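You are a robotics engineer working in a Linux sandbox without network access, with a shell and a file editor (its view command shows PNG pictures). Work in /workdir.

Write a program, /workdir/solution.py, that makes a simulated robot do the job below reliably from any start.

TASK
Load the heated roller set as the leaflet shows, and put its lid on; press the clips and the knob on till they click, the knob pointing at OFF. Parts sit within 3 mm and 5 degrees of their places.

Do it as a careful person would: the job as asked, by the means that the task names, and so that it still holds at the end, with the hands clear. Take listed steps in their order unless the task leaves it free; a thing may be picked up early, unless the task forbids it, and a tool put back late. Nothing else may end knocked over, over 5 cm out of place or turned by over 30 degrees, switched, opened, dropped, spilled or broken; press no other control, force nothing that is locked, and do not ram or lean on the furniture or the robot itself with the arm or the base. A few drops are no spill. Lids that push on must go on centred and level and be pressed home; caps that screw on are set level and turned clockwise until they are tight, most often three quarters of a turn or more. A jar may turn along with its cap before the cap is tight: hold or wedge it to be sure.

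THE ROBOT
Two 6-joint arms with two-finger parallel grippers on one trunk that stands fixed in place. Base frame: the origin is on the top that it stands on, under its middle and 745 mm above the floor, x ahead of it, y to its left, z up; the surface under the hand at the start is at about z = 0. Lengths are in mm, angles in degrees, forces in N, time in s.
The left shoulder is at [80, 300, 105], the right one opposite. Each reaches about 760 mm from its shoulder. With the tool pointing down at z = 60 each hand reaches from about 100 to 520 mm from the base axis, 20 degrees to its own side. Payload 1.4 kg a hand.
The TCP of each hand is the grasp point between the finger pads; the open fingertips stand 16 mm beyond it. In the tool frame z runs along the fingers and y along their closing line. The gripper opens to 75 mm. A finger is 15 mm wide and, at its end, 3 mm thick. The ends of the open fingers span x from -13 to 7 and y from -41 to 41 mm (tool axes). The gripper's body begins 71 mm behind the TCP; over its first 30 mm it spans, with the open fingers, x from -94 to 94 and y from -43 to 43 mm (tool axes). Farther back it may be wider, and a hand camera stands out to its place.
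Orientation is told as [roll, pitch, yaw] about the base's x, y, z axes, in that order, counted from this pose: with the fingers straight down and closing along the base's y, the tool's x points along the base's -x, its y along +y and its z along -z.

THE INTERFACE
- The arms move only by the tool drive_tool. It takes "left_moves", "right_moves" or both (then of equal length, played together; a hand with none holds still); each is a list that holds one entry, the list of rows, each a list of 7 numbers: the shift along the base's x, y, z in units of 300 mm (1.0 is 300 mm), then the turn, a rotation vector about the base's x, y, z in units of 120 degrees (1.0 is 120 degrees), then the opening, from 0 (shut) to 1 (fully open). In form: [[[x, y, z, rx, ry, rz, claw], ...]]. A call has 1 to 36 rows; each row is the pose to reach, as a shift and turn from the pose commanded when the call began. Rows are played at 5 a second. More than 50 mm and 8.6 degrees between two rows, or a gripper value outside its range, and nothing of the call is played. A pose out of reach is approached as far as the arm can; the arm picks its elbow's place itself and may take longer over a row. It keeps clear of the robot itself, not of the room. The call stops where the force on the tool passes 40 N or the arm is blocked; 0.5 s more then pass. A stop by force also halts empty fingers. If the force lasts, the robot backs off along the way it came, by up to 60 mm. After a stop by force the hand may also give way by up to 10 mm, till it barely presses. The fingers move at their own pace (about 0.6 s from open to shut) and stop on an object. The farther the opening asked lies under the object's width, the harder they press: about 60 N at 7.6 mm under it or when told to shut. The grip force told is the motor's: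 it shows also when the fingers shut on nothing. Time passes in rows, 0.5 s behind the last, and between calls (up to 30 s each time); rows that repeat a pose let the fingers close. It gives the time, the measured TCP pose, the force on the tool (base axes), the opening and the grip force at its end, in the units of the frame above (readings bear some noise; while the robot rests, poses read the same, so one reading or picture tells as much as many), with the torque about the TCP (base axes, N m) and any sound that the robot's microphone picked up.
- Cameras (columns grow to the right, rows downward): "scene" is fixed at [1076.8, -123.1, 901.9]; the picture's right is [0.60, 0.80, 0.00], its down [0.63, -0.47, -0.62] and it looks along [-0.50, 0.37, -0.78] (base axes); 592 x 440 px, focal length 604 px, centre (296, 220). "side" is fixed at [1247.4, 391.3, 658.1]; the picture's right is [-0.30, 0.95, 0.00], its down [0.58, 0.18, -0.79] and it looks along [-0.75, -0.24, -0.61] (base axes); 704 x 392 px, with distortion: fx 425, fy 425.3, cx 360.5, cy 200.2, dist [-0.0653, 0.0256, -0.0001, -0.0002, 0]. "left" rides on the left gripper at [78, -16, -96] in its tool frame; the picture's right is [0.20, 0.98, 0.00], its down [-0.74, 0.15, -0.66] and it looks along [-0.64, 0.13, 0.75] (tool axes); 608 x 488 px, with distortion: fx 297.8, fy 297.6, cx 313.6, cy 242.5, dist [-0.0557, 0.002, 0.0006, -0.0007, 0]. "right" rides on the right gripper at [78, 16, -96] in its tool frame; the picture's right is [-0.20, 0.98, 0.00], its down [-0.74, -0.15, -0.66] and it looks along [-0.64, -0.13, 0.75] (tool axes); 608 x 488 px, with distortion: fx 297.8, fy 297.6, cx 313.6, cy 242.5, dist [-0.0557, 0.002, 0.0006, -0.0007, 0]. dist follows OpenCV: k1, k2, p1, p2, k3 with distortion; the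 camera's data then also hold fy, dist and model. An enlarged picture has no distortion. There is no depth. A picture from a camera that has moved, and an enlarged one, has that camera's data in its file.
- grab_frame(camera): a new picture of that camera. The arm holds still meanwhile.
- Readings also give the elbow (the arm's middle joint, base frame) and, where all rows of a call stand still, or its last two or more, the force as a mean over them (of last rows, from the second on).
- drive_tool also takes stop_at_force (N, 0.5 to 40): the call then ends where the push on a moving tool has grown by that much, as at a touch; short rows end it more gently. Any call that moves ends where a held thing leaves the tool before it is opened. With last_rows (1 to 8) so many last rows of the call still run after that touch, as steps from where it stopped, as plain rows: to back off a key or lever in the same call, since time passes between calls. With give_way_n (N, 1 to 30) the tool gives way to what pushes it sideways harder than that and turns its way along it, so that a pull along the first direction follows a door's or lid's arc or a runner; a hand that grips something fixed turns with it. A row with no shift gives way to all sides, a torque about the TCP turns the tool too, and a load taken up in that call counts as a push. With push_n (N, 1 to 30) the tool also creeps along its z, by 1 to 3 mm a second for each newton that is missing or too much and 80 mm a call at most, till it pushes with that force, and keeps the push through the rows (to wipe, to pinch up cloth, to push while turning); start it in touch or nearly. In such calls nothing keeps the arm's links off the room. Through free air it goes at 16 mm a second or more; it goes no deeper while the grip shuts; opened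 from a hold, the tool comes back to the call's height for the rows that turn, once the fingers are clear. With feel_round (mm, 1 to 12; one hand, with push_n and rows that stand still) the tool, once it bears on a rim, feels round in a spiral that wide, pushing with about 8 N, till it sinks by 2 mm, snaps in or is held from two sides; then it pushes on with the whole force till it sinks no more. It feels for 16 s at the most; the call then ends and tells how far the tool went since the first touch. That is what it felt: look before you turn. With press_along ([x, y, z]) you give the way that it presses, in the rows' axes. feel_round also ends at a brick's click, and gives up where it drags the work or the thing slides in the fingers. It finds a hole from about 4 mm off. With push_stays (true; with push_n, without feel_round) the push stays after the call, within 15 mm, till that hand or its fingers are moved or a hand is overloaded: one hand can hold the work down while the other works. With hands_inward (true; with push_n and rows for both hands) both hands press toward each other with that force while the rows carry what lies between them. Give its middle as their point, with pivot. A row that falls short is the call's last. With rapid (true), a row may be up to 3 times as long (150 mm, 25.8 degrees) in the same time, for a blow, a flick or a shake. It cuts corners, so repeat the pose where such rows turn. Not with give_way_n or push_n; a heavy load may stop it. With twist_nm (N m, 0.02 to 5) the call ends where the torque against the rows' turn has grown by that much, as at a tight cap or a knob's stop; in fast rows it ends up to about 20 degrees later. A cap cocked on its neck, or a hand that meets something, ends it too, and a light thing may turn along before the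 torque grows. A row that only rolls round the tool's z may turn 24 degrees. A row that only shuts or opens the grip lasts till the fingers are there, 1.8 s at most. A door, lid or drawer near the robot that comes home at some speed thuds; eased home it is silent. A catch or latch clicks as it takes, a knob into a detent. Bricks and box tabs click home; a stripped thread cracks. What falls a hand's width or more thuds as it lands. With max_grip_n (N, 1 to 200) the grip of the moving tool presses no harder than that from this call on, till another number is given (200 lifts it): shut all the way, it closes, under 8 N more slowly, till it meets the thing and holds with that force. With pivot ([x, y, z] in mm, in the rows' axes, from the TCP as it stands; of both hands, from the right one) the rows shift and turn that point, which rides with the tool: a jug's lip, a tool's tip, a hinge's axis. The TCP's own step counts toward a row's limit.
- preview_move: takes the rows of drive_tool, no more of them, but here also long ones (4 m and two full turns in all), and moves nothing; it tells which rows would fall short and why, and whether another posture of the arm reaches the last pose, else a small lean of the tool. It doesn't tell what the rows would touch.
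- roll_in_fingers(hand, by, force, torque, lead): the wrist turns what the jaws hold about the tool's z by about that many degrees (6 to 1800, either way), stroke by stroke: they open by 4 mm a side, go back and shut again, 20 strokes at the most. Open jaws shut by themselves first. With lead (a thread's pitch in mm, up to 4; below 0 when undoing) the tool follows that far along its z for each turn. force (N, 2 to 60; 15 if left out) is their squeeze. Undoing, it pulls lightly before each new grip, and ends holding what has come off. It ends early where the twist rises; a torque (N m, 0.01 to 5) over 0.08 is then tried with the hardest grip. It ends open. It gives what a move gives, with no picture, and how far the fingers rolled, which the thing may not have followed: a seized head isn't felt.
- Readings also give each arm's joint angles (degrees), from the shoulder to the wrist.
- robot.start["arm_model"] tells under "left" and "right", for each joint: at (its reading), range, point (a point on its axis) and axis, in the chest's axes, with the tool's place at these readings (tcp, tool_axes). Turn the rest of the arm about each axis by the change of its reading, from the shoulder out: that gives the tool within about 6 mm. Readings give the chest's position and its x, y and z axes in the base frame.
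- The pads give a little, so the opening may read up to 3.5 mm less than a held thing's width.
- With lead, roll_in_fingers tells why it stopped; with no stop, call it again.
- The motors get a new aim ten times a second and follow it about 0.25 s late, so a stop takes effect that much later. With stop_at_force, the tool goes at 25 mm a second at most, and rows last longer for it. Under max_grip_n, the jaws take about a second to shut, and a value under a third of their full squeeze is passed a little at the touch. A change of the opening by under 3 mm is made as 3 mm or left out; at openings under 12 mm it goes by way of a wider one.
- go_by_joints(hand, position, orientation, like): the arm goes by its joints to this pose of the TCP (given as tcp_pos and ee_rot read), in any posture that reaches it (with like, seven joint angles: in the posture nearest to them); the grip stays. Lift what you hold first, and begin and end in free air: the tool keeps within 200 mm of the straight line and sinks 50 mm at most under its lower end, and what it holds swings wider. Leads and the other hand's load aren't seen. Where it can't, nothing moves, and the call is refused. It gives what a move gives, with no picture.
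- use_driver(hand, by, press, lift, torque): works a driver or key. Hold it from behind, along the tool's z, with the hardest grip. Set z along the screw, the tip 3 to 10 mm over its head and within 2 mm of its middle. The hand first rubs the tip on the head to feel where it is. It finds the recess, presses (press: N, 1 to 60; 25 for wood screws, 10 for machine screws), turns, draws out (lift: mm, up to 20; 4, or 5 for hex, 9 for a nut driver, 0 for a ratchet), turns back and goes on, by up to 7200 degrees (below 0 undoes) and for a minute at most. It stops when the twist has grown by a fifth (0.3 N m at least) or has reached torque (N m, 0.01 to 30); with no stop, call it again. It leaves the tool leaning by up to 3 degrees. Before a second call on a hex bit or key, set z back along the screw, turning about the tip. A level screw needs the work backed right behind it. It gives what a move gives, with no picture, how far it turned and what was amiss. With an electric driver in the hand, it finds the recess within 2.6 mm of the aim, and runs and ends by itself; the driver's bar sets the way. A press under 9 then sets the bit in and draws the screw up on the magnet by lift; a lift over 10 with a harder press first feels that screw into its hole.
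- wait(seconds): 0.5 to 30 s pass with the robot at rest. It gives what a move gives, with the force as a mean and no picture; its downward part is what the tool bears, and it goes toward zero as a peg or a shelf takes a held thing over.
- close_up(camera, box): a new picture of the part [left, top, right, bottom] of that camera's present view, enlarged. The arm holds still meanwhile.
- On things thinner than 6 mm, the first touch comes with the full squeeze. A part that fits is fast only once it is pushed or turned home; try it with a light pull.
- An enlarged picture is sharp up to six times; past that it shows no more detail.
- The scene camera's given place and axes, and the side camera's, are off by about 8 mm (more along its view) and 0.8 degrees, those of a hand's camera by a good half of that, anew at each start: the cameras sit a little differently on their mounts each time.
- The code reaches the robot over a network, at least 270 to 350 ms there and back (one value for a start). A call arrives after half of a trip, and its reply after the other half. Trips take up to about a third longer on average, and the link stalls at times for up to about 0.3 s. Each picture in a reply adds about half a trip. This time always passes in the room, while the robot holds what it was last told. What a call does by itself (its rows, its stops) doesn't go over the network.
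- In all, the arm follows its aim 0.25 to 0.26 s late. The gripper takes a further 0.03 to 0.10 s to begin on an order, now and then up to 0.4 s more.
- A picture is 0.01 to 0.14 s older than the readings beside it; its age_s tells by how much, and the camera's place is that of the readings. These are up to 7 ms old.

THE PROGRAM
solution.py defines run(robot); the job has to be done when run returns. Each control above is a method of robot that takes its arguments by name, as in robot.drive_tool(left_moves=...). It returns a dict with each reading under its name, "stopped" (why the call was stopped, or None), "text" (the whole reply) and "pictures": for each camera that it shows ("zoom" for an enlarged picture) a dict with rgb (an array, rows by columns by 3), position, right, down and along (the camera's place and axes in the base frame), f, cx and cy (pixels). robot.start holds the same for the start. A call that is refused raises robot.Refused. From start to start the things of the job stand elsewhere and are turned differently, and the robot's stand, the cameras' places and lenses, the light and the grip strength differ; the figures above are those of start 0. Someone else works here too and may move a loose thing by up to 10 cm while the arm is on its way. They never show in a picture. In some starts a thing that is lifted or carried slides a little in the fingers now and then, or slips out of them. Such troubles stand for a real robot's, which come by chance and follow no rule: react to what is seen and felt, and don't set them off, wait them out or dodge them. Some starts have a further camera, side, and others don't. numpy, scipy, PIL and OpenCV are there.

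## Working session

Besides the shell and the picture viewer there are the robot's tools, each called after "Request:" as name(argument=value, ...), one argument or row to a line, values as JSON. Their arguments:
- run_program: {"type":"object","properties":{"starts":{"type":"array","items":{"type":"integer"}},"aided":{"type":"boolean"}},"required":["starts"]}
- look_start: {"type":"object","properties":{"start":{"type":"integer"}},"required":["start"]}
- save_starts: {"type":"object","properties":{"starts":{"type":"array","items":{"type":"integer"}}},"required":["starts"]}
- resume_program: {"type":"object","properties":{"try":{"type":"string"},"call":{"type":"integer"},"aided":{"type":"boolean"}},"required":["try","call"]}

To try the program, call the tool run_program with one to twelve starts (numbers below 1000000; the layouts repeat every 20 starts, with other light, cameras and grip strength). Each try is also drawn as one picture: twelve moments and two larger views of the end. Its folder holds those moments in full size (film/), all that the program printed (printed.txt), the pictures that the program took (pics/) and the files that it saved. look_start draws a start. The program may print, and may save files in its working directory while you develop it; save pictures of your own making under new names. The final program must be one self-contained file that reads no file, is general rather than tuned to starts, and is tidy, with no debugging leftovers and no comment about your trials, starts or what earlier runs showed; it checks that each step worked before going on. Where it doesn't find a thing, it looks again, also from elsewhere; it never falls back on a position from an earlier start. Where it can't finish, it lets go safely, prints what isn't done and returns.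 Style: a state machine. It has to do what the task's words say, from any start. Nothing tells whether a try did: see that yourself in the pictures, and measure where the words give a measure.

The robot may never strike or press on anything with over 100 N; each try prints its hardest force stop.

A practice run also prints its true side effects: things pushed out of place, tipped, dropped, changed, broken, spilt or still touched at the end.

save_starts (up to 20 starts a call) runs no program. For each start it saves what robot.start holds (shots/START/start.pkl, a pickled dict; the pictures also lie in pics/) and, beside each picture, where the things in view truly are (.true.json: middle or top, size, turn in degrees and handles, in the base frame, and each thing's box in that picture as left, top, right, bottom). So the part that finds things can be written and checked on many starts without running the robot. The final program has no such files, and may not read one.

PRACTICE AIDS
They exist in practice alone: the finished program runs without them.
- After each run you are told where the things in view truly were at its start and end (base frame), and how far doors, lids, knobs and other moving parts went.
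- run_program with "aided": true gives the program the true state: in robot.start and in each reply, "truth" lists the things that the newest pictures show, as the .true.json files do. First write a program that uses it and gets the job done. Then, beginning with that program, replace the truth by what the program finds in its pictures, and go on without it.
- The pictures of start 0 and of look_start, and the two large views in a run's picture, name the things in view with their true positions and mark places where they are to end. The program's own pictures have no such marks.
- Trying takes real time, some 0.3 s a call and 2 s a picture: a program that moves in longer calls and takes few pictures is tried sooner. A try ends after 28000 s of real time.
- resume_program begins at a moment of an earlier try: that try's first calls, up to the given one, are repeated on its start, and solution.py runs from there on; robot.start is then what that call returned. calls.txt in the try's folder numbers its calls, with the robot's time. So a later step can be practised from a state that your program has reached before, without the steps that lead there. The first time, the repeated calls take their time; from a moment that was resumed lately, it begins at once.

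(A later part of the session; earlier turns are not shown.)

```bash
cd /workdir && wc -l src/*.py && cat src/p1*.py src/p2*.py
```

```text
  130 src/p1_kin.py
  128 src/p2_arm.py
  219 src/p3_vision.py
  304 src/p4_things.py
  200 src/p5_calibration.py
  253 src/p6_pilot.py
  478 src/p7_task.py
 1712 total
"""Loads the heated roller set with the left arm: rollers, clips, knob, lid.

Lengths are in mm, angles in degrees and forces in N.
"""
from functools import cached_property, partial
from itertools import product

import cv2
import numpy as np
from scipy.spatial.transform import Rotation

X, Y, Z = np.eye(3)


def turn(axis, degrees):
    """Rotation matrices about the x, y or z axis (0, 1, 2)."""
    angle = np.radians(degrees)
    i, j = (axis + 1) % 3, (axis + 2) % 3
    m = np.zeros(np.shape(angle) + (3, 3))
    m[..., axis, axis] = 1
    m[..., i, i] = m[..., j, j] = np.cos(angle)
    m[..., j, i] = np.sin(angle)
    m[..., i, j] = -np.sin(angle)
    return m


def spin(vector):
    """Rotation matrix of a rotation vector."""
    return cv2.Rodrigues(np.radians(np.asarray(vector, float)))[0]


def spin_of(matrix):
    return Rotation.from_matrix(matrix).as_rotvec(degrees=True)


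def hand_axes(heading, lean, roll=0.0):
    """Tool axes with the fingers leaning toward a heading and the camera under them."""
    return turn(2, heading) @ turn(1, 180 - np.asarray(lean, float)) @ turn(2, roll)


def bearing(vector):
    return np.degrees(np.arctan2(vector[1], vector[0]))


def wrap(degrees, period=360):
    return (degrees + period / 2) % period - period / 2


def norm(vectors):
    return np.linalg.norm(vectors, axis=-1)


class Kinematics:
    """Closed-form kinematics of the left arm, measured off the robot's own model."""

    USED = [0, 1, 3, 4, 5, 6]
    MASSES = np.array([1.2, 1.0, 0.45, 1.1])

    def __init__(self, start):
        model = start["arm_model"]["left"]
        at = np.array(model["at"])[self.USED]
        chest = np.array(start["chest position"])
        points = np.array(model["point"])[self.USED] + chest
        self.limits = np.array(model["range"])[self.USED]
        self.base = points[0] * [1, 1, 0]
        flat = (points - self.base) @ turn(2, -at[0])
        self.shoulder = flat[1] * [1, 0, 1]
        upper, fore, wrist = np.diff(flat[1:5], axis=0)
        self.bend = bearing(fore[[2, 0]]) - at[1] - at[2]
        along = turn(1, at[1:4].sum())[:, 2]
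        self.links = np.array([norm(upper), norm(fore), wrist @ along])
        pivot = self.base + turn(2, -at[0]) @ (flat[3] + self.links[2] * along)
        self.tool = np.array(model["tool_axes"]) @ (np.array(model["tcp"]) + chest - pivot)
        self.limits[2, 0] = 3 - self.bend

    def chain(self, q):
        """The six joints' points and axes, and the tool's place and axes."""
        yaw = turn(2, -q[..., 0])
        pitch = np.cumsum(q[..., 1:4], -1) + [0, self.bend, 0]
        steps = self.links[:, None] * turn(1, pitch)[..., 2]
        flat = np.concatenate([0 * steps[..., :1, :], np.cumsum(steps, -2)], -2) + self.shoulder
        joints = self.base + flat @ np.swapaxes(yaw, -1, -2)
        wrist = yaw @ turn(1, pitch[..., 2])
        axes = wrist @ turn(0, 90 - q[..., 4]) @ turn(2, -q[..., 5])
        side = yaw[..., 1]
        lines = np.stack([-yaw[..., 2], side, side, side, -wrist[..., 0], -axes[..., 2]], -2)
        points = joints[..., [0, 0, 1, 2, 3, 3], :]
        points[..., 0, :] = self.base
        return points, lines, joints[..., 3, :] + axes @ self.tool, axes

    def pose(self, q):
        return self.chain(q)[2:]

    def jacobian(self, q, point=None):
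        """Shift of a point on the tool, and the tool's turn, for a degree of each joint."""
        points, lines, place, _ = self.chain(q)
        point = place if point is None else point
        return np.vstack([np.radians(np.cross(lines, point - points)).T, lines.T])

    def weight(self, q):
        """The torque of the arm's own weight about each joint, in N m."""
        points, lines, _, axes = self.chain(q)
        middles = np.stack([points[..., 1:3, :].mean(-2), points[..., 2:4, :].mean(-2),
                            points[..., 4, :], points[..., 4, :] + 40 * axes[..., 2]], -2)
        arms = middles[..., None, :, :] - points[..., :, None, :]
        levers = (np.cross(arms, -Z) * lines[..., :, None, :]).sum(-1)
        carried = np.arange(4) >= np.array([0, 0, 1, 2, 3, 3])[:, None]
        return 0.00981 * (levers * carried) @ self.MASSES

    def solve(self, place, axes, margin=0):
        """Joint angles for tool poses, and by how much (mm or degrees) each is out of reach."""
        pivot = place - axes @ self.tool - self.base
        yaw = -np.degrees(np.arctan2(pivot[..., 1], pivot[..., 0]))
        m = turn(2, yaw) @ axes
        pitch = np.degrees(np.arctan2(m[..., 0, 2], m[..., 2, 2]))
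        pitch = wrap(pitch - 150) + 150
        upper, fore, wrist = self.links
        out = norm(pivot[..., :2]) - self.shoulder[0] - wrist * np.sin(np.radians(pitch))
        up = pivot[..., 2] - self.shoulder[2] - wrist * np.cos(np.radians(pitch))
        span = np.hypot(out, up)
        elbow = np.arccos(np.clip((span ** 2 - upper ** 2 - fore ** 2) / (2 * upper * fore), -1, 1))
        elbow = np.maximum(elbow, np.radians(self.limits[2, 0] + self.bend + margin))
        reached = np.array([fore * np.sin(elbow), upper + fore * np.cos(elbow)])
        shoulder = np.degrees(np.arctan2(out, up) - np.arctan2(*reached))
        elbow = np.degrees(elbow) - self.bend
        q = np.stack([yaw, shoulder, elbow, pitch - shoulder - elbow,
                      90 + np.degrees(np.arcsin(np.clip(m[..., 1, 2], -1, 1))),
                      -np.degrees(np.arctan2(m[..., 1, 0], m[..., 1, 1]))], -1)
        kept = np.clip(q, *self.limits.T)
        return kept, abs(span - np.hypot(*reached)) + abs(q - kept).max(-1)


class Interrupted(Exception):
    """A step did not go as planned; the state machine decides what comes next."""


class Arm:
    """Drives the soft joints, adding to each aim what friction will take off it.

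    All joint angles here are readings, not true angles.
    """

    STIFFNESS = np.radians([80, 80, 80, 10, 10, 10])
    FRICTION = np.array([[0.6, 0.25, 0.05, 1.0, 1.1, 0.8], [0.6, 0.75, 0.5, 1.0, 1.1, 0.8]])
    FRICTION_PER_LOAD = np.array([0, 0.13, 0.15, 0.2, 0.2, 0.2])
    SCATTER = np.array([0.07, 0.2, 0.35, 0.25, 0.12, 0.13])
    LAG_ROWS = np.array([0.3, 0.3, 0.3, 0.7, 0.7, 0.7])
    MAX_OPENING = 75.0

    def __init__(self, robot):
        self.robot = robot
        self.kin = Kinematics(robot.start)
        self.friction = self.FRICTION.copy()
        self.opening, self.payload = self.MAX_OPENING, 0.0
        self.clicked = False
        self.read(robot.start)
        self.aim = self.q
        self.aim_known = False

    def read(self, reply):
        self.width = reply["left_gripper_width"]
        self.force = np.array(reply["left_contact_force"])
        self.reply = reply
        self.clicked |= any(word in str(reply.get("heard")) for word in ("snap", "click"))
        rough = np.array(reply["left_joint angles"])[self.kin.USED]
        self.q = self.sharpen(rough, reply["left_tcp_pos"], self.kin.pose(rough)[1], 1.0)

    def sharpen(self, q, place, axes, trust):
        """Joint angles near q that fit a reported tool pose."""
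        for _ in range(2):
            now, now_axes = self.kin.pose(q)
            scale = np.repeat([0.3, 1 / trust], 3)
            jacobian = self.kin.jacobian(q) * scale[:, None]
            miss = np.r_[place - now, spin_of(axes @ now_axes.T)] * scale
            q = q + np.linalg.solve(jacobian.T @ jacobian + 0.3 * np.eye(6), jacobian.T @ miss)
        return q

    def strides(self, path, shift):
        """The length of each step of a joint path in rows that shift the tool so far at most."""
        places, axes = self.kin.pose(path)
        swings = norm(spin_of(axes[1:] @ np.swapaxes(axes[:-1], 1, 2)))
        return np.maximum(norm(np.diff(places, axis=0)) / shift, swings / 7.2)

    def send(self, aims, **options):
        """Plays joint aims as rows; returns why the arm was stopped, if it was."""
        rows = [self.aim]
        for aim in np.clip(aims, *self.kin.limits.T):
            parts = int(3.5 * self.strides(np.linspace(rows[-1], aim, 5), 42).max()) + 1
            rows += list(np.linspace(rows[-1], aim, parts + 1)[1:])
        for first in range(1, len(rows), 36):
            chunk = np.array(rows[first:first + 36])
            origin, origin_axes = self.kin.pose(self.aim)
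            places, axes = self.kin.pose(chunk)
            table = np.c_[(places - origin) / 300, spin_of(axes @ origin_axes.T) / 120,
                          np.full(len(chunk), self.opening / self.MAX_OPENING)]
            self.read(self.robot.drive_tool(left_moves=[table.tolist()], **options))
            self.aim = chunk[-1]
            if self.reply["stopped"]:
                self.aim, self.aim_known = self.q, False
                return self.reply["stopped"]
        return None

    def anchor(self, q):
        """Goes to q by an absolute order, after which the aim is known again."""
        place, axes = self.kin.pose(q)
        angles = Rotation.from_matrix(axes @ turn(1, 180)).as_euler("xyz", degrees=True)
        self.read(self.robot.go_by_joints(hand="left", position=place.tolist(),
                                          orientation=angles.tolist()))
        self.aim, self.aim_known = q, True

    def load(self):
        """The torque that the arm's weight and the motors leave on each joint's friction."""
        return self.kin.weight(self.q) - self.STIFFNESS * (self.aim - self.q)

    def offsets(self, q, ways, push):
        """What to add to the aim for joints to slide their ways (0: to rest) and to push."""
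        grown = self.FRICTION_PER_LOAD * abs(self.kin.weight(q))
        rising, falling = self.friction[0] + grown, self.friction[1] + grown
        points, lines, place, _ = self.kin.chain(q)
        torque = np.cross(lines, place[..., None, :] - points) @ (push + self.payload * Z) / 1000
        return (rising - falling) / 2 + ways * (rising + falling) / 2 + torque / self.STIFFNESS

    def follow(self, path, push=0 * Z, learn=False):
        """Follows joint angles, one row each, and comes to rest with the joints unstrained.

        In free air it may learn from how far each joint fell short.
        """
        path = np.vstack([self.q, path])
        steps = np.diff(path, axis=0)
        way, run, ways = np.zeros(6), np.zeros(6), []
        for step in steps:
            run = np.where(step * run > 0, run + step, step)
            way = np.where(abs(run) > 0.05, np.sign(run), way)
            ways.append(way)
        leads = self.LAG_ROWS * (steps[1:] + steps[:-1]) / 2
        rows = np.vstack([path[0], path[1:-1] + leads, [path[-1]] * 4])
        ways = np.array([ways[0], *ways, way, way, 0 * way])
        stopped = self.send(rows + self.offsets(rows, ways, push))
        if learn and not stopped:
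            joints = np.flatnonzero(abs(run) > (0.05 if len(steps) == 1 else 1))
            short = np.clip((path[-1] - self.q) * way, -0.6, 0.6)
            stuck = (self.q - path[0]) * way < 0.04
            gain = np.where(stuck, 1, 0.35 if len(steps) == 1 else 0.15)
            self.friction[(way[joints] < 0).astype(int), joints] += (gain * short)[joints]
        return stopped

    def paced(self, path, speed, ease=False):
        """Resamples a dense joint path into rows, at a tool speed in mm a row."""
        total = np.r_[0, np.cumsum(self.strides(path, speed) + 1e-6)]
        shares = np.ones(int(np.ceil(total[-1] + ease)))
        if ease:
            shares[-2:] = [0.65, 0.3][-len(shares):]
        marks = np.cumsum(shares) / shares.sum() * total[-1]
        return np.stack([np.interp(marks, total, joint) for joint in path.T], -1)

    def grip(self, opening, force=200):
        self.opening = float(np.clip(opening, 0, self.MAX_OPENING))
        self.send([self.aim], max_grip_n=force)
```

```bash
cd /workdir && cat src/p3*.py src/p4*.py
```

```text
PURPLE, PINK, TEAL, BRIGHT, DARK, TINT, ANY = range(7)
HUES = (268, 338, 176)


def tint(rgb):
    """How much green is missing: what the clear lid does to whatever is seen through it."""
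    return 3 * (rgb[..., 0] + rgb[..., 2] - 2 * rgb[..., 1]) / (rgb.sum(-1) + 30)


class View:
    """An undistorted picture of the hand camera, with the arm's state when it was taken."""

    def __init__(self, picture, q, load, width):
        self.rgb = picture["rgb"].astype(np.float32)
        self.focal = picture["f"]
        self.centre = np.array([picture["cx"], picture["cy"]]) - 0.5
        self.size = np.array(self.rgb.shape[1::-1])
        self.q, self.load, self.width = q, load, width
        self.place = self.axes = self.tool = self.free = None

    def pixels(self, points):
        local = (points - self.place) @ self.axes
        return local[..., :2] / np.maximum(local[..., 2:], 1) * self.focal + self.centre

    def rays(self, pixels):
        flat = (pixels - self.centre) / self.focal
        return np.concatenate([flat, np.ones_like(flat[..., :1])], -1) @ self.axes.T

    @staticmethod
    def sample(image, pixels):
        grid = pixels.astype(np.float32).reshape(len(pixels), -1, 2)
        values = cv2.remap(image, grid[..., 0], grid[..., 1], cv2.INTER_LINEAR)
        return values.reshape(pixels.shape[:-1] + image.shape[2:])

    def shows(self, points):
        """Which points lie in the picture and clear of the gripper."""
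        return self.sample(self.free, self.pixels(points)[:, None])[:, 0] > 0.99

    def mask(self, outlines):
        """Marks the picture as free but for its margin and some convex bodies."""
        self.free = np.zeros(self.rgb.shape[:2], np.float32)
        self.free[5:-5, 5:-5] = 1
        for corners in outlines:
            hull = cv2.convexHull(np.int32(self.pixels(corners)))
            cv2.fillConvexPoly(self.free, hull, 0)
            cv2.polylines(self.free, [hull], True, 0, int(3 + self.focal / 60))

    @cached_property
    def colours(self):
        """How much each pixel looks purple, pink and teal, from 0 to 1."""
        rgb = cv2.GaussianBlur(self.rgb, (0, 0), 1.2)
        coarse = rgb[::6, ::6].reshape(-1, 3)
        grey = (coarse.min(1) > 0.72 * coarse.max(1)) & (abs(coarse.mean(1) - 150) < 95)
        cast = np.median(coarse[grey] / coarse[grey].mean(1)[:, None], 0) if grey.any() else 1
        hue, chroma, value = cv2.split(cv2.cvtColor(np.float32(rgb / cast), cv2.COLOR_RGB2HSV))
        vivid = np.clip((chroma * value / (value + 12) - 0.14) / 0.14, 0, 1)
        return np.dstack([vivid * np.clip((32 - abs(wrap(hue - middle))) / 12, 0, 1)
                          for middle in HUES])

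    @cached_property
    def traits(self):
        """One picture for each kind of edge, higher on the edge's inner side."""
        light = 2 * np.log(cv2.GaussianBlur(self.rgb.max(2), (0, 0), 0.8) + 10)
        return [*cv2.split(self.colours), light, -light - 3 * self.colours.max(2),
                2.5 * tint(cv2.GaussianBlur(self.rgb, (0, 0), 1.2))]

    def normals(self, edges):
        """The edges' outward normals in the picture."""
        at = self.pixels(edges[:, :3])
        along, outward = (self.pixels(edges[:, :3] + 0.1 * edges[:, k:k + 3]) - at for k in (3, 6))
        normal = along[:, ::-1] * [-1, 1] / (norm(along)[:, None] + 1e-12)
        return normal * np.where((normal * outward).sum(1) < 0, -1, 1)[:, None]

    def votes(self, edges, shifts, gap):
        """How well the edges show when moved by each shift, judged a gap to either side."""
        edges = edges[edges[:, 9] != ANY]
        at = self.pixels(edges[:, :3] + shifts[:, None])
        depth = max((edges[:, :3].mean(0) - self.place) @ self.axes[:, 2], 40)
        across = self.normals(edges) * max(1.5, gap * self.focal / depth)
        drop = np.zeros(at.shape[:2])
        for kind in np.unique(edges[:, 9]).astype(int):
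            these = edges[:, 9] == kind
            drop[:, these] = (self.sample(self.traits[kind], at[:, these] - across[these])
                              - self.sample(self.traits[kind], at[:, these] + across[these]))
        return (np.clip(drop, -0.5, 1) * self.sample(self.free, at)).mean(1)

    def measure(self, edges, reach):
        """Looks for each edge across its predicted place.

        Gives the edges' normals in the picture, where each was found, and whether it was.
        """
        at, normal = self.pixels(edges[:, :3]), self.normals(edges)
        along = normal[:, ::-1] * [-1, 1]
        reach = np.broadcast_to(reach, len(edges))
        far = int(np.ceil(reach.max()))
        steps = np.arange(-far - 3, far + 4)
        line = at[:, None] + steps[:, None] * normal[:, None]
        profile = sum(self.sample(self.rgb, line + k * along[:, None]) for k in (-1, 0, 1)) / 3
        red, green, blue = np.moveaxis(profile, -1, 0)
        total = red + green + blue + 30
        light = 0.7 * np.log(total)
        traits = np.stack([3 * (blue - green) / total, 2 * (red - green) / total,
                           2.4 * (green - red) / total, light, -light, tint(profile)], -1)
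        drops = traits[:, 2:-4] - traits[:, 4:-2]
        drops = np.dstack([drops, norm(drops[..., :4])])
        each = np.arange(len(edges))
        drops = drops[each, :, edges[:, 9].astype(int)]
        share = abs(steps[3:-3]) / (reach[:, None] + 0.5)
        best = (drops * (1 - 0.5 * share ** 2) * (share < 1)).argmax(1)
        window = profile[each[:, None], best[:, None] + np.arange(7)]
        inner, outer = window[:, :2].mean(1), window[:, 5:].mean(1)
        contrast = (inner - outer)[:, None]
        mix = ((window - outer[:, None]) * contrast).sum(-1) / ((contrast ** 2).sum(-1) + 1e-6)
        offset = best - far + np.clip(np.clip(mix[:, 1:6], -0.2, 1.2).sum(1) - 2.5, -1.5, 1.5)
        return normal, at + offset[:, None] * normal, drops[each, best] > 0.06

    def misses(self, points, normals, found):
        """How far points lie from their found edges in pixels, and that distance's gradient."""
        local = (points - self.place) @ self.axes
        slope = np.c_[normals, -(normals * local[:, :2]).sum(1) / local[:, 2]]
        gradient = (slope * self.focal / local[:, 2:]) @ self.axes.T
        return ((self.pixels(points) - found) * normals).sum(1), gradient


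def edge_rows(points, along, outward, kind):
    """Edge samples, one a row: point, direction, outward normal, kind of contrast."""
    return np.c_[points, points * 0 + along, points * 0 + outward, np.full(len(points), kind)]


def circle(middle, radius, count, kind):
    outward = turn(2, np.arange(count) * 360 / count)[..., 0]
    return edge_rows(middle + radius * outward, np.cross(Z, outward), outward, kind)


def segment(start, end, outward, count, kind):
    start, end = np.array(start, float), np.array(end, float)
    points = np.linspace(start, end, 2 * count + 1)[1::2]
    return edge_rows(points, (end - start) / norm(end - start), outward, kind)


def rim(middle, radius, count, kind, eye, facing):
    """The part of a cylinder's top (facing 1) or bottom (-1) rim that outlines it."""
    edges = circle(middle, radius, count, kind)
    side_seen = ((eye - edges[:, :3]) * edges[:, 6:9]).sum(1) > 0
    edges[:, 8] = facing
    return edges[side_seen != ((eye[2] - middle[2]) * facing > 0)]


def dome(middle, core, rounding, count, kind, eye):
    """The upper outline of a level disc whose edge is rounded."""
    sight = (middle - eye) / norm(middle - eye)
    side = np.cross(Z, sight) / norm(np.cross(Z, sight))
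    angles = np.radians(np.linspace(-10, 190, count))[:, None]
    outward = np.cos(angles) * side + np.sin(angles) * np.cross(sight, side)
    points = middle + core * outward * [1, 1, 0] / norm(outward[:, :2])[:, None]
    return edge_rows(points + rounding * outward, np.cross(sight, outward), outward, kind)


def prism(profile, half, spacing, kind, eye):
    """Where an anticlockwise profile in x and z, drawn out along y, turns away from the eye."""
    corners = np.insert(np.array(profile, float), 1, 0, axis=1)
    sides = np.roll(corners, -1, axis=0) - corners
    normals = np.cross(Y, sides) / norm(sides)[:, None]
    seen = ((eye - corners) * normals).sum(1) > 0
    edges = []
    for i, (corner, side, normal) in enumerate(zip(corners, sides, normals)):
        if seen[i] != seen[i - 1]:
            edges.append(segment(corner - half * Y, corner + half * Y, normal + normals[i - 1],
                                 int(2 * half / spacing), kind))
        for end in (-1, 1):
            if norm(side) > spacing and seen[i] != (eye[1] * end > half):
                start = corner + end * half * Y
                edges.append(segment(start, start + side, normal + end * Y,
                                     int(norm(side) / spacing), kind))
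    return np.vstack(edges)


def flanks(foot, radius, height, count, kind, eye):
    """The two outlines of an upright cylinder, as seen from the eye."""
    sight = (eye - foot)[:2]
    half = np.degrees(np.arccos(min(1, radius / (norm(sight) + 1e-9))))
    sides = turn(2, bearing(sight) + np.array([half, -half]))[..., 0]
    return np.vstack([segment(foot + radius * side, foot + radius * side + height * Z,
                              side, count, kind) for side in sides])


def box(x, y, z):
    """A solid from its spans: middle, half sizes, and whether it is round."""
    spans = np.array([x, y, z], float)
    return np.r_[spans.mean(1), np.ptp(spans, axis=1) / 2, 0]


def cylinder(x, y, radius, z):
    return np.array([x, y, np.mean(z), radius, radius, np.ptp(z) / 2, 1])


def distances(points, solids):
    """Signed distance from points to the nearest of some solids."""
    offset = abs(points[..., None, :] - solids[:, :3])
    is_round = solids[:, 6] > 0
    offset[..., is_round, 0] = norm(offset[..., is_round, :2])
    offset[..., is_round, 1] = -1e3
    offset -= solids[:, 3:6]
    return (norm(np.maximum(offset, 0)) + np.minimum(offset.max(-1), 0)).min(-1)


def shaded(points, eye, solids, grow):
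    """Which points have one of the solids, grown by some mm, between them and the eye."""
    half = np.maximum(solids[:, 3:6] + grow, 0.05)
    start, way = points[:, None] - solids[:, :3], (eye - points)[:, None] + 1e-9
    faces = np.stack([(-half - start) / way, (half - start) / way])
    a, b = (way[..., :2] ** 2).sum(-1), (start * way)[..., :2].sum(-1)
    root = np.sqrt(np.maximum(b * b - a * ((start[..., :2] ** 2).sum(-1) - half[:, 0] ** 2), 0))
    is_round = solids[:, 6] > 0
    enter = np.maximum(faces.min(0).max(-1), np.where(is_round, (-b - root) / a, 0))
    leave = np.minimum(faces.max(0).min(-1), np.where(is_round, (root - b) / a, 1))
    return (np.minimum(leave, 1) > np.maximum(enter, 0)).any(1)


MAT = 9.0


class Pose:
    """A place and axes, or a batch of them."""

    def __init__(self, place=0 * Z, axes=np.eye(3)):
        self.place, self.axes = np.array(place, float), np.array(axes, float)

    def local(self, points):
        return (points - self.place) @ self.axes

    def world(self, points):
        return self.place + (self.axes @ np.asarray(points, float)[..., None])[..., 0]

    def __matmul__(self, other):
        return Pose(self.world(other.place), self.axes @ other.axes)

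    def __add__(self, shift):
        return Pose(self.place + shift, self.axes)

    def __getitem__(self, index):
        return Pose(self.place[index], self.axes[index])

    def inverse(self):
        return Pose(-self.place @ self.axes, self.axes.T)

    def move_to(self, pose):
        self.place, self.axes = pose.place.copy(), pose.axes.copy()


class Thing(Pose):
    """A rigid thing: its pose, its solids and the edges by which it is seen."""

    def __init__(self, solids):
        super().__init__()
        self.solids = np.array(solids)
        self.carrier = self.hold = None

    def edges(self, eye):
        """The edges seen from an eye, all in the thing's own axes."""
        raise NotImplementedError

    def attach(self, carrier):
        """From now on the thing moves with the carrier, or with nothing."""
        self.carrier, self.hold = carrier, carrier and carrier.inverse() @ self

    def world_edges(self, view):
        edges = self.edges(self.local(view.place))
        edges[:, :9] = (edges[:, :9].reshape(-1, 3, 3) @ self.axes.T).reshape(-1, 9)
        edges[:, :3] += self.place
        return edges

    def seen_edges(self, view, things):
        edges = self.world_edges(view)
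        return edges[self.in_sight(edges[:, :3], view, things)]

    def in_sight(self, points, view, things):
        seen = view.shows(points) if len(points) else np.zeros(0, bool)
        for other in things:
            if other is not self and seen.any():
                seen[seen] = ~shaded(other.local(points[seen]), other.local(view.place),
                                     other.solids, 0.8)
        return seen

    def distances(self, points):
        return distances(self.local(points), self.solids)

    @cached_property
    def bounds(self):
        """The lowest and the highest corner of a box round the solids."""
        middles, halves = self.solids[:, :3], self.solids[:, 3:6]
        return np.array([(middles - halves).min(0), (middles + halves).max(0)])

    @cached_property
    def skin(self):
        """Points spread over the solids' surfaces."""
        points = []
        for solid in self.solids:
            counts = np.clip(solid[3:6] // 6 + 2, 3, 9).astype(int)
            grid = np.array(list(product(*(np.linspace(-1, 1, count) for count in counts))))
            grid = grid[abs(grid).max(1) == 1]
            if solid[6]:
                grid[:, :2] /= np.maximum(norm(grid[:, :2]), 1)[:, None]
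            points.append(solid[:3] + grid * solid[3:6])
        return np.vstack(points)


class Heater(Thing):
    """Its origin is on the table under its middle; x runs from the rail to the far posts."""

    DECK, POST_TOP = 51.2, 96.0
    POSTS = np.array([[[-40 + 52 * i, 52 * (size - 1), 51.2] for i in range(4)]
                      for size in range(3)])
    POST_RADII, RING_RADII = (8, 6.5, 5), (19.9, 17, 13.9)
    SLOTS = np.array([[-118, y, 51.2] for y in (-72, -38, -4, 30)])
    SPINDLE, LID_SEAT = np.array([-118, 72, 52.5]), np.array([38, 0, 51.2])

    def __init__(self):
        super().__init__(
            [box((-155, 155), (-95, 95), (MAT, 51)), cylinder(*self.SPINDLE[:2], 3, (51, 64)),
             box((-120.5, -115.5), (-89, 47), (51, 69))]
            + [box((-126, -110), (y - 3.5, y + 3.5), (51, 72)) for y in range(-89, 48, 34)]
            + [box((x - 1, x + 1), (-86, 86), (51, 57.5)) for x in (-73, 149)]
            + [box((-74, 150), (y - 1, y + 1), (51, 57.5)) for y in (-85.3, 85.3)]
            + [cylinder(x, y, self.POST_RADII[size], (51, self.POST_TOP - 1))
               for size in range(3) for x, y, _ in self.POSTS[size]])

    def edges(self, eye):
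        edges = [rim(self.SPINDLE, 8, 16, DARK, eye, 1),
                 rim(self.SPINDLE - 1.3 * Z, 8, 16, DARK, eye, -1)]
        for size, row in enumerate(self.POSTS):
            radius = self.POST_RADII[size]
            for post in row:
                edges += [circle(post, self.RING_RADII[size], 24, size),
                          flanks(post + 8 * Z, radius, 33, 4, ANY, eye)]
        edges = np.vstack(edges)
        near = norm(eye - edges[:, :3]) < min(450, 5 * (eye[2] - self.DECK))
        return edges[near & ~shaded(edges[:, :3], eye, self.solids, -0.5)]


class Part(Thing):
    """A loose thing that goes on the heater; its origin is the middle of its foot.

    SYMMETRY: the turn that leaves it alike. TWIST: how far it may turn in the fingers.
    GRASP, LEANS, SPINS: where the TCP takes it, and from which ways.
    HOVER, ENTRY: the heights over its seat at which it is clear, and meets what guides it.
    DEPTHS: the heights over its seat between which it may be let go.
    RELEASE: how far the fingers then open. LEVER: the mm that a degree of turn counts for.
    """

    colour, weight = DARK, 0.0
    SYMMETRY, TWIST, LEVER, CLICKS = 360, 0.8, 0.35, False
    RANGE, CELL, TURN_STEP = 420, 4, 30
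    RESTING = np.array([5, 5, 1, 0.4, 0.4, 10])

    @property
    def middle(self):
        return self.world(self.bounds.mean(0))

    def grasps(self):
        """Tool poses in the part's axes, by lean and spin, with those two angles."""
        leans, spins = np.meshgrid(self.LEANS, self.SPINS, indexing="ij")
        return Pose(turn(2, spins) @ self.GRASP, hand_axes(spins, leans)), leans, spins

    def stands_out(self, edges, view, things):
        """Which edges are in sight and not seen against a part of the same colour."""
        seen = self.in_sight(edges[:, :3], view, things)
        beyond = edges[:, :3] + 2 * (edges[:, :3] - view.place)
        for other in things:
            if other is not self and isinstance(other, Part) and other.colour == self.colour:
                seen &= ~shaded(other.local(edges[:, :3]), other.local(beyond), other.solids, 1.5)
        return seen

    def fit(self, view, things, spread=None, frame=np.eye(3), reach=5.0):
        """Moves the part to where its edges show, if they do.

        The spread tells how far it may be off along and about the frame's axes.
        Gives the share of the edges in sight that fit, and how well it is in sight.
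        """
        before, middle = self + 0, self.middle
        basis = np.kron(np.eye(2), frame) * (self.RESTING if spread is None else spread)
        scale = view.focal / max(norm(middle - view.place), 40)
        state, fitting, in_sight = np.zeros(6), 0, 0
        for limit in np.maximum(reach * scale * np.array([1, 0.5, 0.25, 0]), 2.5):
            edges = self.world_edges(view)
            seen = self.stands_out(edges, view, things)
            fitting, in_sight = 0, seen.sum() / np.clip(len(edges), 30, 60)
            if seen.sum() < 12:
                break
            normals, found, strong = view.measure(edges[seen], limit)
            if strong.sum() < 8:
                break
            own_points = self.local(edges[seen][strong, :3])
            for _ in range(3):
                points = self.world(own_points)
                miss, gradient = view.misses(points, normals[strong], found[strong])
                rows = twist_rows(points - middle, gradient) @ basis
                weighted = rows.T * edge_weights(miss, gradient, limit)
                state = np.linalg.solve(np.eye(6) + weighted @ rows,
                                        weighted @ (rows @ state - miss))
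                shift, swing = np.split(basis @ state, 2)
                self.place = middle + shift + spin(swing) @ (before.place - middle)
                self.axes = spin(swing) @ before.axes
            fitting = (abs(miss) < 0.7 + 0.4 * norm(gradient)).sum() / seen.sum()
        if fitting < 0.55 or state @ state > 25:
            self.move_to(before)
            return min(fitting, 0.5), in_sight
        return fitting, in_sight

    def hunt(self, view, middle, half, cell, step):
        """Sets the part on its best-showing pose in a square of places; gives its score."""
        span = np.arange(-half, half + 0.01, cell)
        shifts = np.array(list(product(span, span, [0])))
        best = (-1, None)
        for heading in np.arange(0, self.SYMMETRY, step):
            self.move_to(Pose(middle, turn(2, heading)))
            scores = view.votes(self.world_edges(view), shifts, 0.8 * cell)
            if scores.max() > best[0]:
                best = (scores.max(), self + shifts[scores.argmax()])
        self.move_to(best[1])
        return best[0]

    def refine(self, view, middle):
        """Hunts more finely, close to a place."""
        cell = 0.375 * self.CELL
        return self.hunt(view, middle, 3 * cell, cell, min(self.TURN_STEP, 30) / 2.5)


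class Roller(Part):
    SYMMETRY, HEIGHT = 10, 62.0
    GRASP, LEANS, SPINS = np.array([0, 0, 52]), range(20, 73, 4), range(0, 360, 10)
    HOVER, ENTRY, DEPTHS, RELEASE = 54, 45, (4, 30), 10

    def __init__(self, size):
        self.colour, self.radius = size, 16.5 - 3 * size
        self.width = 2 * self.radius
        self.name = ("large", "medium", "small")[size] + " roller"
        super().__init__([cylinder(0, 0, self.radius, (0, self.HEIGHT))])

    def edges(self, eye):
        top = self.HEIGHT * Z
        edges = [rim(top, self.radius, 24, self.colour, eye, 1),
                 rim(0 * Z, self.radius, 24, self.colour, eye, -1),
                 flanks(9 * Z, self.radius - 1.2, 42, 9, self.colour, eye)]
        if eye[2] - self.HEIGHT > 0.35 * norm(eye[:2]):
            edges.append(circle(top, 3.1, 8, BRIGHT))
        return np.vstack(edges)


class Clip(Part):
    """Its jaws face each other along x; the slot between them runs along y."""

    name, width = "clip", 24.0
    SYMMETRY, CLICKS = 180, True
    GRASP, LEANS, SPINS = np.array([-4, 0, 33]), range(16, 61, 4), (0, 180)
    HOVER, ENTRY, DEPTHS, RELEASE = 30, 21, (6, 12), 3
    PRESS = Pose([-3, 0, 40], hand_axes(0, 13))
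    JAW = [(3.2, 17.5), (3.2, 4), (5, 0), (10.4, 0), (10.4, 9), (8.5, 17), (8.25, 36), (6, 36),
           (2, 22.4)]
    PROFILE = np.vstack([JAW, np.flip(JAW, 0) * [-1, 1]])
    SECTION = cv2.fillPoly(np.zeros((400, 400), np.uint8), [np.int32(4 * PROFILE + [200, 128])], 1)

    def __init__(self):
        super().__init__([box((-10, 10), (-12, 12), (0, 14)),
                          box((-8.4, 8.4), (-12, 12), (14, 36))])

    def edges(self, eye):
        """The edges beside which the eye sees past the clip."""
        edges = prism(self.PROFILE, 12, 2.2, DARK, eye)
        across = np.cross(edges[:, :3] - eye, edges[:, 3:6])
        across *= (np.sign((across * edges[:, 6:9]).sum(1)) / (norm(across) + 1e-9))[:, None]
        sights = edges[:, :3] + 1.5 * across - eye
        shares = 1 + np.arange(-40, 41, 1.5) / norm(sights)[:, None]
        x, y, z = np.moveaxis(eye + shares[..., None] * sights[:, None], -1, 0)
        inside = self.SECTION[tuple(np.int32(np.clip([4 * z + 128, 4 * x + 200], 0, 399)))]
        return edges[~(inside * (abs(y) < 12)).any(1)]


class Knob(Part):
    """Its pointer lies along x."""

    name, width = "knob", 26.5
    HEIGHT, RADIUS, TWIST, CLICKS, TURN_STEP = 17.1, 13.6, 4, True, 360
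    GRASP, LEANS, SPINS = np.array([-2, 0, 20]), (12, 16), range(0, 360, 10)
    HOVER, ENTRY, DEPTHS, RELEASE = 21, 11.5, (1, 1), 8
    PRESS = Pose([-2, 0, 20], hand_axes(0, 13))

    def __init__(self):
        super().__init__([cylinder(0, 0, self.RADIUS, (0, self.HEIGHT))])

    def edges(self, eye):
        top = self.HEIGHT * Z
        return np.vstack(
            [rim(top, self.RADIUS - 0.6, 28, DARK, eye, 1),
             rim(0 * Z, self.RADIUS - 0.35, 28, DARK, eye, -1),
             flanks(Z, self.RADIUS, self.HEIGHT - 2, 4, DARK, eye),
             segment(top + [1.3, -1, 0], top + [1.3, 1, 0], -X, 2, BRIGHT)]
            + [segment(top + [2, 1.3 * side, 0], top + [12, 1.3 * side, 0], side * Y, 8, BRIGHT)
               for side in (-1, 1)])


class Lid(Part):
    """A clear box, long along x, with a handle of a stem and a head on its top."""

    name, width, colour, weight = "lid", 28.0, TINT, 1.5
    SYMMETRY, TWIST, LEVER, CELL, TURN_STEP = 180, 1.5, 1.6, 8, 6
    GRASP, LEANS, SPINS = np.array([0, 0, 94]), range(36, 61, 4), range(0, 360, 5)
    HOVER, ENTRY, DEPTHS, RELEASE = 76, 7.5, (-2, -2), 16
    TOP, HEAD, RANGE, RESTING = 72.0, 96.0, 560, np.array([6, 6, 2, 0.4, 0.4, 4])

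    def __init__(self):
        super().__init__([box((-107, 107), (-81, 81), (0, self.TOP)),
                          cylinder(0, 0, 11, (self.TOP, 90)), cylinder(0, 0, 14, (90, self.HEAD))])

    def edges(self, eye):
        profile = [(107, 0), (107, self.TOP), (-107, self.TOP), (-107, 0)]
        edges = np.vstack([flanks((self.TOP + 3) * Z, 11, 12, 6, TINT, eye),
                           dome((self.HEAD - 2.5) * Z, 11.5, 2.5, 20, TINT, eye)])
        if eye[2] - self.TOP > 0.2 * norm(eye[:2]):
            return np.vstack([edges, prism(profile, 81, 9, TINT, eye)])
        return edges[~shaded(edges[:, :3], eye, self.solids[:1], 0.5)]
```

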